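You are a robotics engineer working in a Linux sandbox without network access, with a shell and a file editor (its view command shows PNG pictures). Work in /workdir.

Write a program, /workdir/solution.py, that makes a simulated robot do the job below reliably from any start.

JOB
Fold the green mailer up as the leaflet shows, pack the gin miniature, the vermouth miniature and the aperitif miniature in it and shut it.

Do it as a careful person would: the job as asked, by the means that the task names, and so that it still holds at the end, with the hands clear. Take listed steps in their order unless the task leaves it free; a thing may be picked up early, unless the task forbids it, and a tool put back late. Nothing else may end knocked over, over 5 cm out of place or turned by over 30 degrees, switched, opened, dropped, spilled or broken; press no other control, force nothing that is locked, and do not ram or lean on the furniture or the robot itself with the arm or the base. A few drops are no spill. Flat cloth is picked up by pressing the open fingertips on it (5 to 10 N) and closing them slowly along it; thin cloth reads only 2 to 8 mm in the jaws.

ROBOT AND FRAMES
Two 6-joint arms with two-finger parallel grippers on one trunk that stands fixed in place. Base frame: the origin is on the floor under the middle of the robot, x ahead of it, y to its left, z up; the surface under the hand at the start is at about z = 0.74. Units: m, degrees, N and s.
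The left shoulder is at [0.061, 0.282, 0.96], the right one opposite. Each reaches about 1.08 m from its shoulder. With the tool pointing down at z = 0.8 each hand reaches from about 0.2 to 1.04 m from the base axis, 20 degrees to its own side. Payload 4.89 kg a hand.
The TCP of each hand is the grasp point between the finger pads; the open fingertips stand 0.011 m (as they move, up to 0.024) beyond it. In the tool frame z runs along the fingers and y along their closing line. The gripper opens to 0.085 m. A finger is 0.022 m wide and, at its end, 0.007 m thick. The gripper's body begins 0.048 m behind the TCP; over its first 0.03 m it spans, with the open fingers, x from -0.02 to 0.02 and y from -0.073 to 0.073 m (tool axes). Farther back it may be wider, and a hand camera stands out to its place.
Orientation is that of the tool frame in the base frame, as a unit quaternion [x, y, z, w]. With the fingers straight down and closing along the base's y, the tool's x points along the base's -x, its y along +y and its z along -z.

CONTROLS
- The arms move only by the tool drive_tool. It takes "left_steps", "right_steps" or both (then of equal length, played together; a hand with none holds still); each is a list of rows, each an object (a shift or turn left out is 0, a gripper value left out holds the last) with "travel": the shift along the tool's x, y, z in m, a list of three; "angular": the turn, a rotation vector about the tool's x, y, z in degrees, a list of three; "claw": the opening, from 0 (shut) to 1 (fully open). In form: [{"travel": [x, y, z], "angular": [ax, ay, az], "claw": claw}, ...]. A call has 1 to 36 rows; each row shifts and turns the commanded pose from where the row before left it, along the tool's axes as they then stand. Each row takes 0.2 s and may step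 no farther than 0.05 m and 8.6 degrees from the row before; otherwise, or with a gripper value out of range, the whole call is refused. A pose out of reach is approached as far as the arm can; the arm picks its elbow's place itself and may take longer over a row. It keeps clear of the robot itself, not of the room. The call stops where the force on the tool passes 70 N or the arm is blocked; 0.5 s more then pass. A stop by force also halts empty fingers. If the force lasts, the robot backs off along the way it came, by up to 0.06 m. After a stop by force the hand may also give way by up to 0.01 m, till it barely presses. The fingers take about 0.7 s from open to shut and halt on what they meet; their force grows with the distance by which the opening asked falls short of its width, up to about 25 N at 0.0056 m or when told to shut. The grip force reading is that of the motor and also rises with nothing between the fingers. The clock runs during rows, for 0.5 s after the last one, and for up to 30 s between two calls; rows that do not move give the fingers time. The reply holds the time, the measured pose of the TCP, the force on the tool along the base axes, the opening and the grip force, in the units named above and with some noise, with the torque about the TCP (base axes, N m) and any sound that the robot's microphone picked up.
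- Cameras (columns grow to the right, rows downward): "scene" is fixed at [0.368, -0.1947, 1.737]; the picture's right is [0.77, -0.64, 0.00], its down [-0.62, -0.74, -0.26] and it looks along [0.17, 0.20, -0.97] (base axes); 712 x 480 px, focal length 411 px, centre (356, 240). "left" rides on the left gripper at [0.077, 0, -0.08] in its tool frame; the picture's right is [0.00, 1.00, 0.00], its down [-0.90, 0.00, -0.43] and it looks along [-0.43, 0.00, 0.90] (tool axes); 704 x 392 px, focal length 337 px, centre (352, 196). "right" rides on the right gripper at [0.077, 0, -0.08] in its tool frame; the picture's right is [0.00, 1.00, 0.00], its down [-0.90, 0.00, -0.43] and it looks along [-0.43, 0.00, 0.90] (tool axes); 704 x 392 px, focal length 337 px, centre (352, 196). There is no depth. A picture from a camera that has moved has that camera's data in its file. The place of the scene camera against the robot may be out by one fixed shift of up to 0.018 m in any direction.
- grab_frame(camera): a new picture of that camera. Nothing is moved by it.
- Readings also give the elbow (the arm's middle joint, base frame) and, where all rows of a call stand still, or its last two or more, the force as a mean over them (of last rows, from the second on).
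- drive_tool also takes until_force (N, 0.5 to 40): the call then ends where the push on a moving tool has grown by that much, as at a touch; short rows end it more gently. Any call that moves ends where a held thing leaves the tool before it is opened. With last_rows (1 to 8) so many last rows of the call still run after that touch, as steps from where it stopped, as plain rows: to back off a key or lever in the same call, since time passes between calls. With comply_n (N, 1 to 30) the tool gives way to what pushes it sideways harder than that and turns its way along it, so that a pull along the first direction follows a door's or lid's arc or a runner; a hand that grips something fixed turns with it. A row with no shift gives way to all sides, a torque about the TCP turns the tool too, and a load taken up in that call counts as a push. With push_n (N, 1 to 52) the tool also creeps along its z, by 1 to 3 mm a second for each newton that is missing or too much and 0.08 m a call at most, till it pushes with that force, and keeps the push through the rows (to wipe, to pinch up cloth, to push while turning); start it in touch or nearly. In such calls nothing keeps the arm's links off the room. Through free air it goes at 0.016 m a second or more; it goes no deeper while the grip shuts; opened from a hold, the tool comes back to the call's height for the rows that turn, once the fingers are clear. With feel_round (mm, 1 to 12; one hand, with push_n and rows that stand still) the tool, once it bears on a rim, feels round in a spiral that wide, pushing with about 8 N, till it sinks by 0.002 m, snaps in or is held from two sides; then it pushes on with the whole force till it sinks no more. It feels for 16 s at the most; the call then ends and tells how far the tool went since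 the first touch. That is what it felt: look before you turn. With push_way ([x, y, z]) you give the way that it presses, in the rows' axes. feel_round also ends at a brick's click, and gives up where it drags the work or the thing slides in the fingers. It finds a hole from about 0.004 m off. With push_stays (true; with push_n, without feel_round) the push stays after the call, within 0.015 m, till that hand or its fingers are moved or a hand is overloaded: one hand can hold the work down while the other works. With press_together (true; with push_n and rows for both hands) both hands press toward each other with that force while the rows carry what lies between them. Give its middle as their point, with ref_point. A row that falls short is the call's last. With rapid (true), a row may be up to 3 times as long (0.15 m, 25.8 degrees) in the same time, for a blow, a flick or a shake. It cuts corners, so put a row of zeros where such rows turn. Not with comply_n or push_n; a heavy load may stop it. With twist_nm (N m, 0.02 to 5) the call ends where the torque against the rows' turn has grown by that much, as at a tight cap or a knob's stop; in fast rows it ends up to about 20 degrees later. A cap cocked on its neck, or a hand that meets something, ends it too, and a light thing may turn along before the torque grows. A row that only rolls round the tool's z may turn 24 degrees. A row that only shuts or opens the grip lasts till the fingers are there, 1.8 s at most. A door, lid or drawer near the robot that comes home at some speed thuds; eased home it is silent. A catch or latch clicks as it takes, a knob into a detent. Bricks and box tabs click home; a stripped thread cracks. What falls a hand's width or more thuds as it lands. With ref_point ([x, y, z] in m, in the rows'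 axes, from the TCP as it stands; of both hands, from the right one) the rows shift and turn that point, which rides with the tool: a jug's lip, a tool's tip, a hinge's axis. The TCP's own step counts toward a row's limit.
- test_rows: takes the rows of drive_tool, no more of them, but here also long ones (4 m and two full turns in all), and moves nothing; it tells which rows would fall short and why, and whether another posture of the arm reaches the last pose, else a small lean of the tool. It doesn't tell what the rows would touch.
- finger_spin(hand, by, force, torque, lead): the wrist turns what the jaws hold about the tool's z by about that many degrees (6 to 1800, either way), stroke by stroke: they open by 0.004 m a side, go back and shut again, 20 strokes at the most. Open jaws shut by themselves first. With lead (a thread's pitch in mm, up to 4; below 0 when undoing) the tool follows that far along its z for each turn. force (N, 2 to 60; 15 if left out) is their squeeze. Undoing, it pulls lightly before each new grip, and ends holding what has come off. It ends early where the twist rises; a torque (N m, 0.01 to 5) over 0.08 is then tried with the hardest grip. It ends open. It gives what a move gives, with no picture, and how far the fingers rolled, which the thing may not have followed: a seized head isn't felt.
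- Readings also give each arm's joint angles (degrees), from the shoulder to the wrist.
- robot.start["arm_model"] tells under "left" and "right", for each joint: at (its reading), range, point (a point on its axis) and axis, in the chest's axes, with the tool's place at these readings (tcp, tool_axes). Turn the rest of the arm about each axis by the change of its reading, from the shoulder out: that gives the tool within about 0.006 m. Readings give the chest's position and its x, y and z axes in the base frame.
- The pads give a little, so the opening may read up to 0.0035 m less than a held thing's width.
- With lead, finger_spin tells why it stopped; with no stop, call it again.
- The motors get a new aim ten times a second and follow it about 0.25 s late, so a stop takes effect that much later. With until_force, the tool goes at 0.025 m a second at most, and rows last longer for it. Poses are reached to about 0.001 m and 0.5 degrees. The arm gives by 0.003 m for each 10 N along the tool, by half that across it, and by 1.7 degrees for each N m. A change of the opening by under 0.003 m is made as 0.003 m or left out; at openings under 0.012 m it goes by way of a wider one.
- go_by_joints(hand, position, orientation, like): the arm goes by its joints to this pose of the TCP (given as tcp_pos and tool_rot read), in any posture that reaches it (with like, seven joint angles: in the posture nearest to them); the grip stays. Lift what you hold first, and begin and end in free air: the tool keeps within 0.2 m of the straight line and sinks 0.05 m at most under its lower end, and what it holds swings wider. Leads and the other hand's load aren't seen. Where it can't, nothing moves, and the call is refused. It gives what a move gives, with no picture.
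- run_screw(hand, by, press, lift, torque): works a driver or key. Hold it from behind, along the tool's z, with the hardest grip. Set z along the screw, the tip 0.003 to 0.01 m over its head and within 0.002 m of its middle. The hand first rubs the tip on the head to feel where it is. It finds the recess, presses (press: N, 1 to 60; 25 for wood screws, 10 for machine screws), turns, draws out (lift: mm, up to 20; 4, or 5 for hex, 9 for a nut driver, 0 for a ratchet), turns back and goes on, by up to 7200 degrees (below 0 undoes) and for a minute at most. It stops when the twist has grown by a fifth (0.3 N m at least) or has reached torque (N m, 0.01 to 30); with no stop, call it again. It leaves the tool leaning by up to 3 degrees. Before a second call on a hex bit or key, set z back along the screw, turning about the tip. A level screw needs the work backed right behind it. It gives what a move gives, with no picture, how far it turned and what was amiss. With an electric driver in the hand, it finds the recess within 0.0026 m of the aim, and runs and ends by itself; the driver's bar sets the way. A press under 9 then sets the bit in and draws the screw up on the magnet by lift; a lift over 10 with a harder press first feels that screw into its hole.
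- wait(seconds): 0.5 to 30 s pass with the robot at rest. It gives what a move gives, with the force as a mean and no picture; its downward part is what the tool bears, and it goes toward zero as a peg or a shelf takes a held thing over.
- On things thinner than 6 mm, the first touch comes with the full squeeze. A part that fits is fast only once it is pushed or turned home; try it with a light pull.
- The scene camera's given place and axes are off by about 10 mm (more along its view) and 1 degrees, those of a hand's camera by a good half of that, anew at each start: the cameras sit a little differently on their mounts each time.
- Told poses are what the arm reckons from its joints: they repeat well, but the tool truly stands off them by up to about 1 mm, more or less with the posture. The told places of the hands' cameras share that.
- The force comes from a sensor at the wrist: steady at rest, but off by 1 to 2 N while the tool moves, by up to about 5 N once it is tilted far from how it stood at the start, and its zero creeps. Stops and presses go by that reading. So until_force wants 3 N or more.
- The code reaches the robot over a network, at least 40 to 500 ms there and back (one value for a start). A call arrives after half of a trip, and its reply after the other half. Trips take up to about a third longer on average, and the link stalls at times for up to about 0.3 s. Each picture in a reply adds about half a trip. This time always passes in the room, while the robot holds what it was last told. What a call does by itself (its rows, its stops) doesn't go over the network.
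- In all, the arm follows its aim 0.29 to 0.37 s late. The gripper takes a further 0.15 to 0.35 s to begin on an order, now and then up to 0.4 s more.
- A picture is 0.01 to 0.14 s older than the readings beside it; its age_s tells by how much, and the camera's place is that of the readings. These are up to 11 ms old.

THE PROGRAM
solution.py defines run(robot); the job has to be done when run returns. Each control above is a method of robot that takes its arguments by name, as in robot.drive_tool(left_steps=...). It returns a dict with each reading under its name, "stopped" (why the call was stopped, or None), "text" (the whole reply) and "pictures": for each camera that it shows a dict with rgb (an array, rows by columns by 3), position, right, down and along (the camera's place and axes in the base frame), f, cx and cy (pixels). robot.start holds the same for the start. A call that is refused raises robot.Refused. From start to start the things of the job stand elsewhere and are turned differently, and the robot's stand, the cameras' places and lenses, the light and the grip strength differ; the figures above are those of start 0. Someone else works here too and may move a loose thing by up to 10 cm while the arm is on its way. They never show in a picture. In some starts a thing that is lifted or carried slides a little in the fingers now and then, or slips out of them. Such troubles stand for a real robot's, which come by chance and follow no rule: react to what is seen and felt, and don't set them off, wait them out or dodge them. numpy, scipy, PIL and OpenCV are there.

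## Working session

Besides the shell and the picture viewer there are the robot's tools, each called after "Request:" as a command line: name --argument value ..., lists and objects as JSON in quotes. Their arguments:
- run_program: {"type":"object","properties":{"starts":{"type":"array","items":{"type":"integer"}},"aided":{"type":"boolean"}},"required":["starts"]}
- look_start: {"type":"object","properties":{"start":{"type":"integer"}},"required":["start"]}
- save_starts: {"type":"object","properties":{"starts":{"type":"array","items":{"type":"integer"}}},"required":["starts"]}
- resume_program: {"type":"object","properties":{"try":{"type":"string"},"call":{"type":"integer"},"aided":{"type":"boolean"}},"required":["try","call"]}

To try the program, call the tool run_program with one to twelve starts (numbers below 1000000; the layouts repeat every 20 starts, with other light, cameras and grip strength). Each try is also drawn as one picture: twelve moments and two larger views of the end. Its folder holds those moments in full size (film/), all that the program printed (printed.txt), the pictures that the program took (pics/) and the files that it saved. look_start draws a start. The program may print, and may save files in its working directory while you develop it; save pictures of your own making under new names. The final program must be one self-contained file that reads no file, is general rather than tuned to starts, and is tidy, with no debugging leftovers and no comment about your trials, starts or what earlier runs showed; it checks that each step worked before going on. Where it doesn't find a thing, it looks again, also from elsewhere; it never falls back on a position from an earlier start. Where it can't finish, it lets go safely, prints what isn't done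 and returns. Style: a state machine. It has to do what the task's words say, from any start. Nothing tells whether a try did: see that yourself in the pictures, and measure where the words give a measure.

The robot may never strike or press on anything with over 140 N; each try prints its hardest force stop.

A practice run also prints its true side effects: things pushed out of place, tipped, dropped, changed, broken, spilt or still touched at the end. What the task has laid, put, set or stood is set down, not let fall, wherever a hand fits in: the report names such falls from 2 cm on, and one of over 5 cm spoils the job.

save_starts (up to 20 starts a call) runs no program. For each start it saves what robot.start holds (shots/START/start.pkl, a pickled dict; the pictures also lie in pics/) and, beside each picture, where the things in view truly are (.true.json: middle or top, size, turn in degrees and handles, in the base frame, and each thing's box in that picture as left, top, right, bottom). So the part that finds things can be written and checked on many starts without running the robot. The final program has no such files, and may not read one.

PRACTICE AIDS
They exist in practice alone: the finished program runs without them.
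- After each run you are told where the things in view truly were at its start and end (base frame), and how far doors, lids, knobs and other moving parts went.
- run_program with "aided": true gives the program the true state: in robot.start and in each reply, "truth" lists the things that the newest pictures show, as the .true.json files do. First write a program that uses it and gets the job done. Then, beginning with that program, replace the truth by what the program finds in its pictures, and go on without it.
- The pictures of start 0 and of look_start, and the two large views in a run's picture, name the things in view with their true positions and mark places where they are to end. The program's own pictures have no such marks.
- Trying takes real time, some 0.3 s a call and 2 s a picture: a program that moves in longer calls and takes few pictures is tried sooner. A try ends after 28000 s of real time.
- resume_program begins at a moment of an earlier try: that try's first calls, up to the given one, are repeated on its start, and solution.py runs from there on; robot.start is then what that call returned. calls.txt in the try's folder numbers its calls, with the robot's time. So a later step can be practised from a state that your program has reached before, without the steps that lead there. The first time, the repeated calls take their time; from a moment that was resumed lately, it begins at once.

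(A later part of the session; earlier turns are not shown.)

View /workdir/v/a.jpg

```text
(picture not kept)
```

View /workdir/runs/095_start119/film.png

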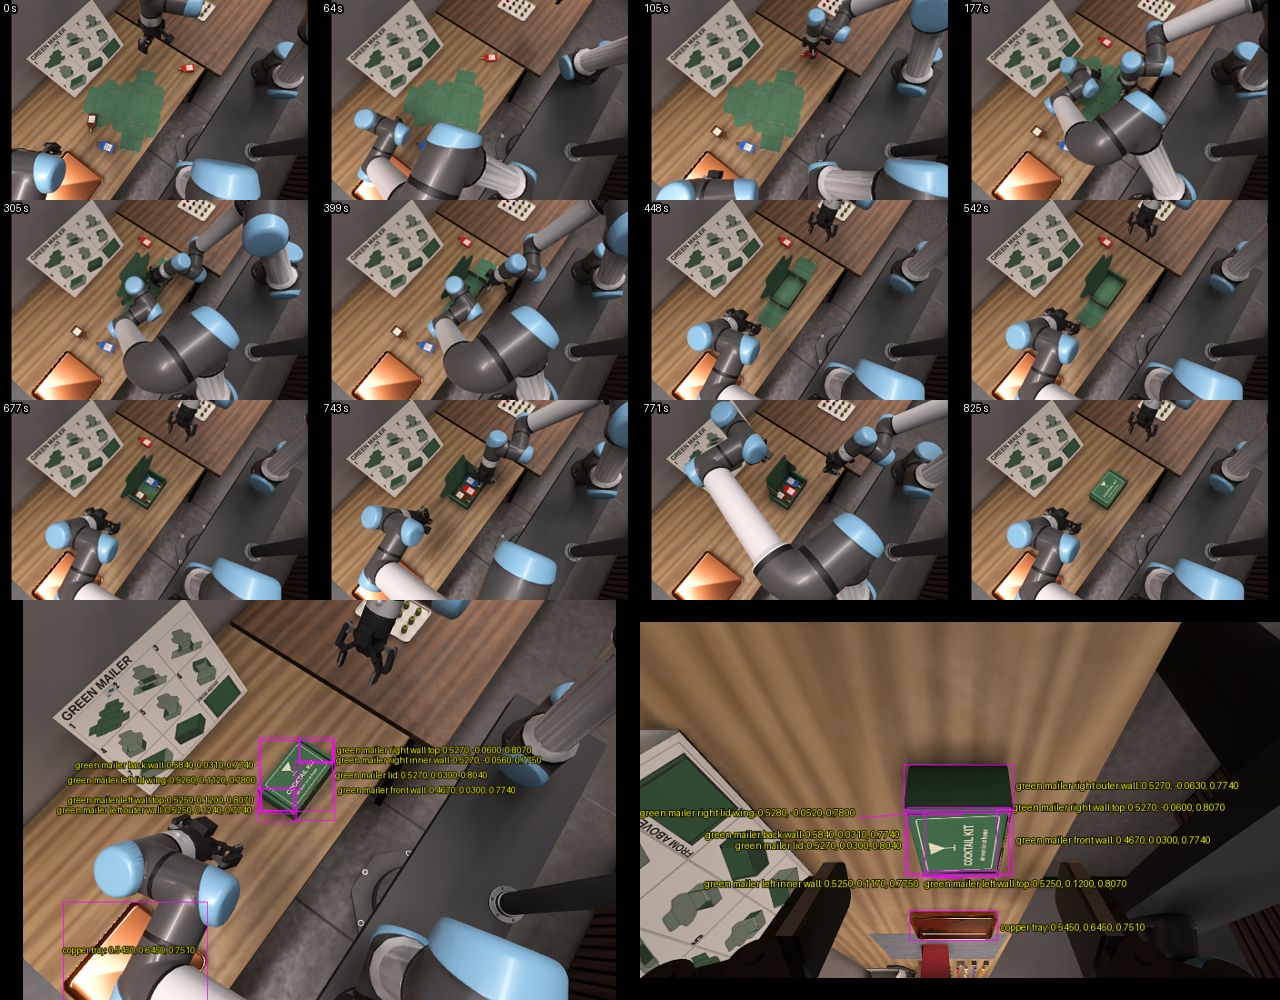

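```bash
cd /workdir && sed -n 520,1050p solution.py
```

```text
        spreads = {**dict.fromkeys(mailer.angles, 2), **dict.fromkeys(moved, 8)}
        trials = [mailer.folded(outcome) for outcome in outcomes]
        steepest = max(views, key=lambda view: view.steepness(mailer.frame))
        trials += [self.search([steepest], trial, yaws) for trial in trials]
        trials = [self.refine(views, trial, dict.fromkeys(moved, 8), (16, 12, 8, 5))[0] for trial in trials]
        best = max(trials, key=lambda trial: agreement(views, trial))
        for reach in (120, 30):
            for name in moved:
                angles = [angle for angle in best[name] + np.linspace(-reach, reach, 17) if -40 < angle < 125]
                best = max((best.folded({name: angle}) for angle in angles + [best[name]]),
                           key=lambda trial: agreement(views, trial) - 4 * abs(trial[name] - best[name]))
            best, share = self.refine(views, best, spreads, (8, 5, 3, 3))
        return best, share


# ---------------------------------------------------------------- the miniatures

BOTTLES = ("gin", "vermouth", "aperitif")
LABEL = -18.5  # y of a miniature's label
Find = namedtuple("Find", "score name frame")


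def bottle_parts():
    """Points on a lying miniature, whose neck is its +y, and on the ground round it."""
    x, y = (grid.ravel() for grid in np.meshgrid(np.arange(-45, 46, 2.5), np.arange(-70, 71, 2.5)))
    outside = np.maximum(abs(x) - np.interp(y, [14.5, 28.5], [22, 7]), abs(y) - 48.5)
    label = (abs(x) < 16.5) & (abs(y - LABEL) < 18)
    points = np.c_[x, y, np.interp(y, [14.5, 28.5], [20, 16])]
    return {"label": points[label], "glass": points[(outside < 0) & ~label & (y < 30)],
            "ends": points[(outside < -1) & (abs(y) > 30)],
            "ring": points[(outside > 4) & (outside < 10)],
            "flanks": points[(outside > 4) & (abs(x) < 23) & (abs(y - 38) < 11)]}


BOTTLE_PARTS = bottle_parts()


def lattice(*axes):
    return np.stack(np.meshgrid(*axes), axis=-1).reshape(-1, len(axes))


class BottleFinder:
    """Looks for miniatures in one view: a white label on coloured glass, with table or card round it.

    With boxed it looks inside the mailer, where nothing brown can be wood.
    """

    def __init__(self, view, boxed=False):
        self.view, self.height = view, 2 * HALF_CARD * boxed
        greener, yellower, light = view.greener, view.yellower, view.rgb[..., 1] / view.wood_light
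        ground = view.card if boxed else view.table | view.card
        self.glass = {"gin": (yellower < -0.42) & (greener > 0.2) & ~ground,
                      "vermouth": (abs(greener + 0.42) < 0.26) & (light < 0.6),
                      "aperitif": (greener < -0.68) | ((greener < -0.25) & (light > 0.6) & (yellower < 0))}
        if boxed:
            self.glass["vermouth"] = (abs(greener + 0.25) < 0.5) & (yellower > -0.4) & (light * np.exp(-greener) < 0.9)
            self.glass["aperitif"] = (greener < -0.2) & ~self.glass["vermouth"]
        label = (abs(greener - 0.2) < 0.2) & (abs(yellower + 0.27) < 0.2) & (light > 0.7) & ~ground
        masks = {"label": label, "glass": np.any(list(self.glass.values()), axis=0),
                 "ends": ~ground, "ring": ground, "flanks": ground}
        self.masks = {part: np.float32(mask) for part, mask in masks.items()}

    def share(self, mask, part, places, sparse=1):
        """For each place (x, y, yaw), the share of this part of a miniature that lies in the mask."""
        cos, sin = cosd(places[:, 2:]), sind(places[:, 2:])
        x, y, z = BOTTLE_PARTS[part][::sparse].T
        points = np.dstack([places[:, :1] + cos * x - sin * y, places[:, 1:2] + sin * x + cos * y,
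                            np.broadcast_to(TABLE + self.height + z, (len(places), len(z)))])
        values = self.view.sample(mask, self.view.project(points))
        if part in ("ring", "flanks"):  # the ground shows past the top edge or past the bottom edge
            values = np.maximum(values, self.view.sample(mask, self.view.project(points - [0, 0, 16])))
        return values.mean(axis=1)

    def fit(self, places, masks):
        """The find near one of these places whose parts lie best in their masks; a perfect fit scores 1."""
        def best_of(trials, sparse):
            shares = np.array([self.share(mask, part, trials, sparse) for part, mask in masks.items()])
            scores = np.prod(shares + 0.25, axis=0) / 1.25 ** len(masks)
            return trials[np.argmax(scores)], scores.max()

        def polished(place):
            for size in (4, 4, 3, 2, 2, 1, 1, 0.5):
                place, score = best_of(place + lattice(*[(-size, 0, size)] * 3) * [1, 1, 1.5], 1)
            return place, score

        first = polished(best_of(places, 7)[0])
        flipped = Frame(*first[0]).shifted(0, 2 * LABEL, 180)
        place, score = max(first, polished(np.array([*flipped.xy, flipped.yaw])), key=lambda fit: fit[1])
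        shares = {name: self.share(mask, "glass", place[None])[0] for name, mask in self.glass.items()}
        name = max(shares, key=shares.get)
        return Find(score if shares[name] > 0.12 else 0.0, name, Frame(*place))

    def inside(self, frame, name):
        """The likeliest find of this miniature on the floor of a mailer."""
        places = lattice(range(-63, 64, 7), range(-35, 36, 7), range(0, 360, 15)) * 1.0
        places[:, :2], places[:, 2] = frame.to_base(places * [1, 1, 0])[:, :2], places[:, 2] + frame.yaw
        masks = {**self.masks, "glass": np.float32(self.glass[name])}
        del masks["ring"]
        find = self.fit(places, masks)
        return find if find.name == name else find._replace(score=0.0)

    def search(self):
        """The likeliest finds on the whole table."""
        glass, label, ground = (from_above(self.view, self.masks[part], 20) for part in ("glass", "label", "ring"))
        promise = np.sqrt(cv2.GaussianBlur(glass, (0, 0), 5) * (cv2.GaussianBlur(label, (0, 0), 4) + 0.03))
        promise *= cv2.blur(ground, (35, 35)) ** 2
        offsets = np.arange(-24, 25, 8)
        for _ in range(7):
            place = peak(promise)[1:]
            promise[np.linalg.norm(GRID - place, axis=2) < 48] = 0
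            yield self.fit(lattice(offsets, offsets, range(0, 360, 15)) + [*place, 0], self.masks)


def find_bottles(views, known=()):
    """{name: frame} of the miniatures in these views; a known frame stays unless its label is clearly elsewhere."""
    found = {}
    for find in sorted((find for view in views for find in BottleFinder(view).search()), key=lambda f: -f.score):
        apart = all(np.linalg.norm(find.frame.xy - frame.xy) > 40 for frame in found.values())
        if find.score > (0.65 if find.name in known else 0.3) and find.name not in found and apart:
            found[find.name] = find.frame
    for name, frame in dict(known).items():
        if np.linalg.norm(found.get(name, frame).shifted(0, LABEL).xy - frame.shifted(0, LABEL).xy) < 20:
            found[name] = frame
    return found


# ---------------------------------------------------------------- room on the table

MIDDLE = 57.0  # y of the flat blank's middle
WORK_ZONE = [oblong(-300, 300, -45, 45), oblong(-200, 200, -175, 285), oblong(-150, 150, 285, 300)]
SQUARE = -90.0  # the mailer's yaw when its front faces the robot


def placed(frame, polygons):
    return [frame.to_base(np.c_[polygon, np.zeros(len(polygon))]) for polygon in polygons]


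def footprint(frame, margin):
    """The map of a miniature with a margin round it."""
    return paint(placed(frame, [oblong(-22 - margin, 22 + margin, -48 - margin, 48 + margin)]))


def notches(sense):
    """The opposite notches in which two fingertips, bearing on the ears' ends, turn the blank in this sense."""
    return np.array([[158.5, 70.8 * sense, 0], [-158.5, -70.8 * sense, 0]])


class Room:
    """The part of the table that is bare but for the things of the job."""

    def __init__(self, views, mailer, bottles):
        self.seen = from_above(views[0], np.ones(views[0].table.shape)) > 0.99
        lit = [view.card | view.table & (view.rgb[..., 1] > 0.45 * view.wood_light) for view in views]
        bare = np.max([from_above(view, mask) for view, mask in zip(views, lit)], axis=0) > 0.5
        blank = paint(placed(mailer.frame, OUTLINES.values()))
        things = cv2.dilate(blank, np.ones((5, 5))) + sum(footprint(frame, 18) for frame in bottles.values())
        bare = cv2.morphologyEx(cv2.medianBlur(np.uint8(bare | (things > 0)), 3), cv2.MORPH_OPEN, np.ones((7, 7)))
        parts = cv2.connectedComponents(bare, connectivity=4)[1]
        bare = parts == np.median(parts[blank > 0])
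        across = bare.any(axis=0) & ~blank.any(axis=0) & (abs(GRID[0, :, 1]) < 450)
        self.front = np.percentile(GRID[np.argmax(bare, axis=0)[across], 0, 0], 30)
        self.bare = bare & (GRID[..., 0] > self.front)

    def workplace(self):
        """A frame square to the robot and within its reach, with room to turn and fold the blank."""
        circle = [248 * ray(angle) + [0, MIDDLE] for angle in range(0, 360, 10)]
        zone = stamp(placed(Frame(0, 0, SQUARE), WORK_ZONE + [circle]))
        x, y = np.moveaxis(GRID, 2, 0)
        blocked = cv2.GaussianBlur(np.float32(self.seen & ~self.bare & (x > self.front + 25)), (0, 0), 2)
        cost = under(blocked, zone) + abs(x - 550) / 10 + abs(y) / 4
        cost[(x < np.clip(self.front + 148, 455, 640)) | (x > 650) | (abs(y) > 90)] = np.inf
        return Frame(*peak(-cost)[1:], SQUARE)

    def margin(self, frame, sense):
        """How far inside the table's front edge the nearer of two notches lies."""
        return frame.to_base(notches(sense))[:, 0].min() - self.front

    def route(self, start, goal):
        """The frames of a blank that slides to goal and then turns, with its notches over the table."""
        angle, turning = wrap(goal.yaw - start.yaw), []
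        for part in np.linspace(0, angle, 2 + int(abs(angle) / 6)):
            frame = Frame(*goal.shifted(0, MIDDLE).xy, start.yaw + part).shifted(0, -MIDDLE)
            short = max(0, 28 - self.margin(frame, 1), 28 - self.margin(frame, -1))
            turning.append(Frame(*(frame.xy + [short, 0]), frame.yaw))
        count = 1 + int(np.linalg.norm(turning[0].xy - start.xy) / 25)
        return [Frame(*xy, start.yaw) for xy in np.linspace(start.xy, turning[0].xy, count, endpoint=False)] + turning

    def parking(self, side, near, keep_out, others):
        """The nearest place with room for a miniature and the fingers of this hand, or None."""
        clear = np.uint8(self.bare & (sum(footprint(frame, 5) for frame in others) == 0))
        room = cv2.erode(clear, np.ones((31, 29)), borderValue=0)
        room &= cv2.erode(np.uint8(keep_out == 0), np.ones((29, 17)))
        reach = np.linalg.norm(GRID - [60, -420 * side], axis=2)
        clearance = CELL * cv2.distanceTransform(room, cv2.DIST_L2, 3)
        cost = np.linalg.norm(GRID - near, axis=2) - 5 * np.minimum(clearance, 25)
        cost[(room == 0) | (reach < 400) | (reach > 870) | (GRID[..., 0] < 380)] = np.inf
        score, *place = peak(-cost)
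        return place if np.isfinite(score) else None


# ---------------------------------------------------------------- fingertip poses
# A pose is (x, y, z, yaw, lean_x, lean_y, gap) in the mailer's frame, mirrored for the left hand.

def behind_panel(angle, lean, length=65.0, depth=15.0, half=11.0):
    """Where a fingertip pushes a panel that is raised by angle: (inward, up) from its crease.

    The finger, half as thick as half and leaning inward by lean, reaches depth below the panel's edge.
    """
    along, outward = np.array([-cosd(angle), sind(angle)]), np.array([-sind(angle), -cosd(angle)])
    up, inward = np.array([sind(lean), cosd(lean)]), np.array([cosd(lean), -sind(lean)])
    face = HALF_CARD * outward + [0, HALF_CARD]
    if angle < 90 + lean:
        return face + length * along - depth * up - half * inward
    return face + (length - depth) * along - half * inward


def floor_pose(z):
    """The holding hand over the floor."""
    return -45 - max(z - 15, 0) / 10, -8, z, -90, -10


def front_pose(angle, x, lean, lean_x=0):
    inward, z = behind_panel(angle, lean)
    return x, -59 + inward, z + 0.5, 0, lean_x, lean


def back_pose(angle, x, lean_x, length=239):
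    inward, z = behind_panel(angle, 0, length, 25, 8)
    return x, 59 - inward, z + 3, 90, lean_x


def lid_lift_pose(angle):
    """Under the tuck flap's side edge, with the back wall raised by angle."""
    share = np.interp(angle, [10, 40, 90], [0, 0.7, 1])
    y = 59 + 203 * cosd(angle) + np.interp(angle, [10, 60, 110], [0, 10, 14])
    return 76 - 12 * share, y, 203 * sind(angle) - 22 - 8 * share, 90, 40


def flap_pose(angle, crease, way, radius, stance):
    """Behind a flap on an upright crease that is folded toward -y (way 1) or +y (way -1)."""
    outward, axes = np.array([sind(angle), way * cosd(angle), 0]), hand_axes(*stance)
    stand_off = 11 * abs(outward @ axes[:, 0]) + 7.3 * abs(outward @ axes[:, 1]) + HALF_CARD
    return (*(crease + radius * np.array([cosd(angle), -way * sind(angle), 0]) + stand_off * outward), *stance)


def ear_pose(way, angle, z=13):
    if way > 0:
        stances, z = ([90, 90, 90, 60, 60, 60], [45, 45, 45, 32, 32, 10], [15, 15, 0, -18, -22, -30]), z + 2
    else:
        stances = [0] * 6, [0, 0, 22, 30, 20, 8], [-15, -15, -15, -5, 5, 8]
    stance = [np.interp(angle, [-55, 0, 45, 90, 135, 170], row) for row in stances]
    return flap_pose(angle, [90, 59 * way, z], way, 44, stance)


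def wing_pose(angle):
    stances = [0, 0, 0, 20, 30, 10, 0], [20, 30, 42, 45, 35, 25, 15], [30, 28, 15, 0, -22, -33, -35]
    stance = [np.interp(angle, [0, 30, 60, 90, 120, 150, 170], row) for row in stances]
    return flap_pose(angle, [82, 60.5, 108], 1, 38, stance)


def side_pose(angle):
    """Behind the side's three panels while they rise as one."""
    lean = np.interp(angle, [30, 90], [30, 0])
    radius = np.interp(angle, [15, 35, 65, 95], [135, 123, 123, 135])
    x, z = [93.4, HALF_CARD] + radius * ray(angle) - 22 * ray(90 - lean) + 12 * ray(-lean)
    return x, 0, z, 0, lean, -8


def roll_pose(x, z, gap=70, lean=0, slant=1.0):
    """The inner finger's lowest corner at (x, z); at full slant the palm can bear on the wall's top."""
    x, z = [x, z + 5 * slant] + gap / 2 * ray(-lean)
    return x, 26 * slant, z, 0, lean, -8 - 24 * slant, gap


def astride_pose(angle, length, clearance, slant=0.0, gap=56):
    """The outer fingertip behind the outer wall, which is raised by angle, the other one over the inner wall."""
    lean = min(90 - angle, 42)
    outer_tip = [93.4, HALF_CARD] + length * ray(angle) + (HALF_CARD + clearance) * ray(angle - 90)
    return roll_pose(*(outer_tip - gap * ray(-lean)), gap, lean, slant)


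def over_wall(angle, radius, stand_off):
    """(x, z) behind the inner wall as it turns about the wall's top."""
    return [90, 66.5] + radius * ray(angle) + stand_off * ray(angle - 90)


def on_lid(opening, distance, bend=0.0, beyond=0.0):
    """(y, z) on the outside of the lid, or beyond it on the tuck flap, with the lid open by opening."""
    tuck = opening - bend
    return ([59, 66.5] + distance * ray(180 - opening) + beyond * ray(180 - tuck)
            + HALF_CARD * ray(90 - tuck))


def tuck_pose(opening, bend, beyond, lean=5):
    """On the tuck flap's outer face."""
    y, z = on_lid(opening, 114.7, bend, beyond) + 11 * np.sign(ray(-lean) @ ray(90 - opening + bend)) * ray(-lean)
    return -20, y, z, 0, -12, lean


def tuck_edge_pose(y, z, lean=0):
    """The finger's rear face at y, against the tuck flap's edge."""
    return -20, y - 11 * cosd(lean), z + 11 * sind(lean), 0, -12, lean


def lid_pose(opening):
    y, z = on_lid(opening, 92)
    return 40, y + 7, z, 90, 22, 15


# ---------------------------------------------------------------- folding

SETTING_TIME = 10  # s that a crease is held, so that the card takes a set


class Folder:
    """The hands' moves on the mailer.  One hand works, the other one holds; side tells which."""

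    def __init__(self, robot):
        self.arms, self.eyes = Arms(robot), Eyes(robot)
        self.mailer = None
        self.side = 1
        self.doubted = np.zeros(2)  # where the mailer was last thought to have moved from

    def go(self, hand=(), other=(), frame=None, **options):
        """Move the working hand and the other one along poses in the mailer's frame."""
        frame = (frame or self.mailer.frame).mirror(self.side)
        paths = {side: [frame.way(*pose) for pose in poses]
                 for side, poses in ((self.side, hand), (-self.side, other)) if len(poses)}
        return self.arms.move(paths, **options)

    def both(self, frame, *poses):
        """Take both hands along mirrored poses in free air."""
        self.arms.move({side: [frame.mirror(side).way(*pose) for pose in poses] for side in SIDES}, settle=3)
        self.arms.trim()

    def confirm(self):
        """Just before touching the mailer, see that it still lies where it was."""
        view, = self.eyes.look("scene")
        seen, share = self.eyes.refine([view], self.mailer, {})
        card, table = view.cover(self.mailer)
        moved = np.linalg.norm(seen.frame.xy - self.mailer.frame.xy) > 7 or (share < 0.5 and table > 0.18 * card)
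        if moved and np.linalg.norm(self.mailer.frame.xy - self.doubted) > 3:
            self.doubted = self.mailer.frame.xy
            raise Setback("the mailer may have been moved")

    def stand_by(self, side):
        """Take a hand that is clear of the mailer out to its own side."""
        way = self.arms.aim[side]
        self.arms.move({side: [raised(way, max(TABLE + 260 - way.tip[2], 0)),
                               Frame(420, 0, SQUARE, side).way(520, 0, 290, 60, 0, 0, way.gap)]})

    def let_go(self):
        """Open the fingers if they are on card, and draw first the working hand and then the other away."""
        pending = [self.side, -self.side]
        for side in pending * 2:
            with suppress(Setback):
                way = self.arms.aim[side]
                if side in pending and way.tip[2] < TABLE + 130:
                    if 2 < self.arms.gap(side) < 55:
                        way = way._replace(gap=55.0)
                        self.arms.move({side: [way]}, settle=4)
                    way = raised(way, np.clip(self.arms.force(side)[2] / 2, 0, 15))
                    back = way.axes[:, 2] * np.clip(TABLE + 130 - way.tip[2], 0, 70)
                    self.arms.move({side: [way, way._replace(tip=way.tip - back)]}, step=15)
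                if side in pending:
                    self.stand_by(side)
                    pending.remove(side)
        self.arms.wait(0.5)
        self.arms.sync(*SIDES)

    def lift_edge(self, pose_at, force, angles):
        """Bear on the card's edge and lift it by friction along pose_at(depth, angle); gives the depth."""
        arms, frame = self.arms, self.mailer.frame.mirror(self.side)
        inward = frame.way(*pose_at(1, 0)).tip - frame.way(*pose_at(0, 0)).tip
        self.go([pose_at(-6, 2)], step=8, settle=3)
        zero = arms.force(self.side)
        self.go([pose_at(-6, -0.8)], step=3, settle=3)
        arms.level(self.side, (arms.force(self.side) - zero)[2])
        depth = 0.5
        while True:
            self.go([pose_at(depth, 0)], step=3, settle=3)
            push = arms.force(self.side) - zero
            missing = force + push @ inward + 0.7 * max(push[2], 0)  # less the table's friction
            if missing < 0.7:
                break
            depth += np.clip(missing / 2.2, 0.6, 2.5)
            if depth > 12:
                raise Setback("the card's edge was not felt")
        for stage, step in (((2, 4), 3), ((7,), 3), (angles, 6)):
            self.go([pose_at(depth, angle) for angle in stage], step=step, settle=3)
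            push = arms.force(self.side) - zero
            if np.linalg.norm(push) < 1.3:
                raise Setback("the card's edge slipped off the finger")
            if stage is not angles:
                depth += np.clip((force + push @ inward) / 2.5, -1, 1.5)
        return depth

    def hold(self, x, y, height, *stance):
        """Press the card down with the other hand, whose fingertip meets it at this height."""
        self.go(other=[(x, y, height + 10, *stance)], settle=3)
        zero = self.arms.force(-self.side)[2]
        self.go(other=[(x, y, height - 4.5, *stance)], step=5, settle=3)
        force = self.arms.force(-self.side)[2] - zero
        if not 2 < force < 30:
            raise Setback("the holding finger did not meet the card where it should")
        self.arms.level(-self.side, force, height)
        self.go(other=[(x, y, height - 8.5, *stance)], step=2)

    def hold_floor(self):
        self.go(other=[floor_pose(110)], settle=1)
        self.confirm()
        self.hold(*floor_pose(4))

    def leave_floor(self):
        self.go(other=[floor_pose(110)])

    def hold_back(self):
        self.go([(22, -135, 100, 0, 0, 1)], [(22, 80, 100, 0, -20, 15)], settle=1)
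        self.confirm()
        self.go([(22, -160, 12, 0, 0, 1)], [(22, 80, 15, 0, -20, 15)], step=25)
        self.hold(22, 77, 5.2, 0, -20, 15)

    def lift_front(self, force):
        """Lift the front edge, which sets the back crease: the front then stays off the table."""
        def at_edge(depth, angle):
            radius = 183 - depth + 0.06 * angle
            return 22, 48 - radius * cosd(angle), radius * sind(angle) - 0.2, 0, 0, 1

        depth = self.lift_edge(at_edge, force, (14, 20, 27, 37))
        self.go([at_edge(depth - back, angle) for back, angle in ((-1, 25), (-1, 20), (4, 15), (14, 15))], step=8)

    def raise_front(self):
        """From under the lifted front, press the floor flat and raise the front wall."""
        self.go([(22, -150, 12, 0, 0, -30), (22, -112, 12, 0, 0, -30)], step=10)
        self.go(other=[(22, 80, 30, 0, -20, 15), (0, 0, 35, -90, -30), (0, 0, 0, -90, -30)], step=8, settle=2)
        self.go([front_pose(angle, 22, np.clip(angle - 115, -30, 0)) for angle in range(30, 101, 10)],
                step=10, settle=2)
        self.go([front_pose(angle, 22, -30) for angle in (80, 60, 45)] + [(32, -135, 80, 0, 0, -30)], step=15)

    def raise_back(self):
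        """Raise the back wall and the lid from under the tuck flap."""
        self.go([(200, -50, 150, 45, 30), (200, 230, 100, 90, 40), (120, 259, 30, 90, 40)])
        self.go([(110, 259, 14, 90, 40), lid_lift_pose(10)], step=10)
        self.go([lid_lift_pose(angle) for angle in (15, 20, 30, 40, 50, 60, 70, 80, 92)], step=20, settle=2)
        self.go([lid_lift_pose(angle) for angle in (70, 50, 35)] + [(150, 240, 130, 90, 40)], step=25)
        self.go([(220, 100, 220, 90, 30)], [(-20, -15, 100, -90, -30)])

    def hold_side(self):
        self.go([(200, 0, 260, 90, 20)], [(-148, 0, 100, -90, -30)], settle=1)
        self.confirm()
        self.hold(-148, 0, 7.6, -90, -30)

    def leave_side(self):
        self.go(other=[(-170, 0, 100, -90, -30)])

    def crease_back(self, far):
        """Fold the back wall far forward, so that it stays upright when it springs back."""
        first = np.clip(self.mailer["back"] - 7, 15, 75)
        _, y, z, *stance = lid_lift_pose(first)
        self.go([(200, y, z + 60, *stance), (140, y + 8, z + 15, *stance)])
        self.go([lid_lift_pose(angle) for angle in np.linspace(first, 92, 8)], step=20)
        self.go([back_pose(96, 50, 35)] + [back_pose(angle, -20, 20) for angle in (105, 115, 125)], step=25)
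        inward = [back_pose(angle, -20, 20, length) for angle, length in ((130, 160), (135, 100), (140, 80))]
        self.go(inward, step=15)
        self.go([back_pose(angle, -20, 20, 80) for angle in (146, far)], step=3)
        self.arms.wait(SETTING_TIME)
        self.go([inward[2], inward[0]]
                + [back_pose(angle, -20, 20) for angle in (120, 100, 80, 70)] + [(150, 160, 280, 90, 20)], step=25)

    def crease_front(self, far):
        def pose(angle):
            return front_pose(angle, -25, np.clip(angle - 95, -30, 0), 8)

        self.go([(220, 30, 230, 45, 20), (100, -130, 150, 0, 8, -20), (-25, -140, 70, 0, 8, -30), pose(35)])
        self.go([pose(angle) for angle in range(50, 141, 10)], step=10)
        self.go([pose(146), pose(far)], step=3)
        self.arms.wait(SETTING_TIME)
        self.go([pose(angle) for angle in range(140, 60, -20)] + [(-25, -110, 100, 0, 8, -15)], step=15)
        self.go([(120, -110, 160, 30, 20, -15)])

    def crease_ear(self, way):
        yaw = 90 if way > 0 else 0
        stance = ear_pose(way, -50)[3:]
        self.go([(200, 60 * way, 130, yaw, 25), (190, 140 * way, 110, *stance), (125, 140 * way, 30, *stance),
                 (112, 125 * way, 15, *stance)])
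        self.go([ear_pose(way, angle) for angle in (*range(-45, 151, 15), 160, 166)], step=10, settle=2)
        self.go([ear_pose(way, 150), ear_pose(way, 130, 40), ear_pose(way, 120, 80), (150, -20, 110, yaw, 25, -10)],
                step=15)

    def square_back(self):
        self.go([(200, 120, 280, 90, 25), (50, 170, 260, 90, 25), back_pose(68, 50, 25)])
        self.go([back_pose(angle, 50, 25) for angle in (80, 88, 93)], step=15, settle=2)
        self.go([back_pose(70, 50, 25), (200, 120, 260, 90, 25)], step=30)

    def square_front(self):
        self.go([(150, -80, 150, 0, 5, -10), (60, -110, 80, 0, 10, -20), front_pose(60, 60, -20, 10)])
        self.go([front_pose(angle, 60, -20, 10) for angle in (75, 85, 90)], step=6, settle=2)
        self.go([front_pose(60, 60, -20, 10), (100, -110, 100, 0, 10, -20), (220, -50, 120, 45, 10, -10)], step=30)

    def lift_side(self, force):
        """Lift the side's edge a little, take it again further up the finger and bend the side up."""
        def at_edge(depth, angle, below=0):
            radius = np.interp(angle, [8, 15, 25, 45], [134.6, 133.1, 129.6, 123.1]) - depth
            return 104.4 + radius * cosd(angle), 0, radius * sind(angle) - 0.2 - below, 90

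        self.go([(250, 0, 110, 90), (250, 0, 12, 90)])
        depth = self.lift_edge(at_edge, force, (10, 13))
        self.arms.wait(2)
        self.go([at_edge(depth - back, angle) for back, angle in ((1, 7), (3, 4), (7, 3), (7, 0.5))], step=5, settle=2)
        self.go([at_edge(depth, 0.5)] + [at_edge(depth, angle, 4) for angle in (4, 8, 15, 20, 25, 35, 45)], step=6)
        self.go([(225, 0, 55, 90), (255, 0, 40, 90), (255, 0, 110, 90)], step=15)

    def roll_side(self):
        """Raise the outer wall and roll the inner one over the ears."""
        def over(angle, gap=70):
            x, z = over_wall(angle, 50, 3)
            return roll_pose(x + 7, z, gap, slant=min(angle / 75 - 1.4, 1))

        self.go([(260, 0, 110, 0, 35), (260, 0, 30, 0, 35), (250, 0, 7, 0, 35)])
        self.go([(225, 0, 7, 0, 35)] + [side_pose(angle) for angle in range(15, 96, 10)], step=12, settle=2)
        self.go([over(105, 0), over(120, 20), over(135, 50), over(150), over(165), over(180)], step=8)
        self.lead_inner_wall((195, 48, 70), (210, 50, 70), (225, 54, 65), (238, 58, 55))

    def catch_side(self):
        """Roll a side that has sprung half open: one finger raises the outer wall, the other leads the inner one."""
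        outer = min(self.mailer["outer", self.side], 90)
        self.go([(220, 0, 150, 0, 30, -8, 56), astride_pose(outer, 115, 12)], settle=2)
        self.go([astride_pose(outer, 80, 8), astride_pose(outer, 54, 6)], step=8, settle=1)
        self.go([astride_pose(outer + share * (90 - outer), 52, 2, share) for share in np.linspace(0, 1, 7)],
                step=5, settle=1)
        self.lead_inner_wall((210, 50, 54), (225, 54, 51), (238, 58, 46))
```

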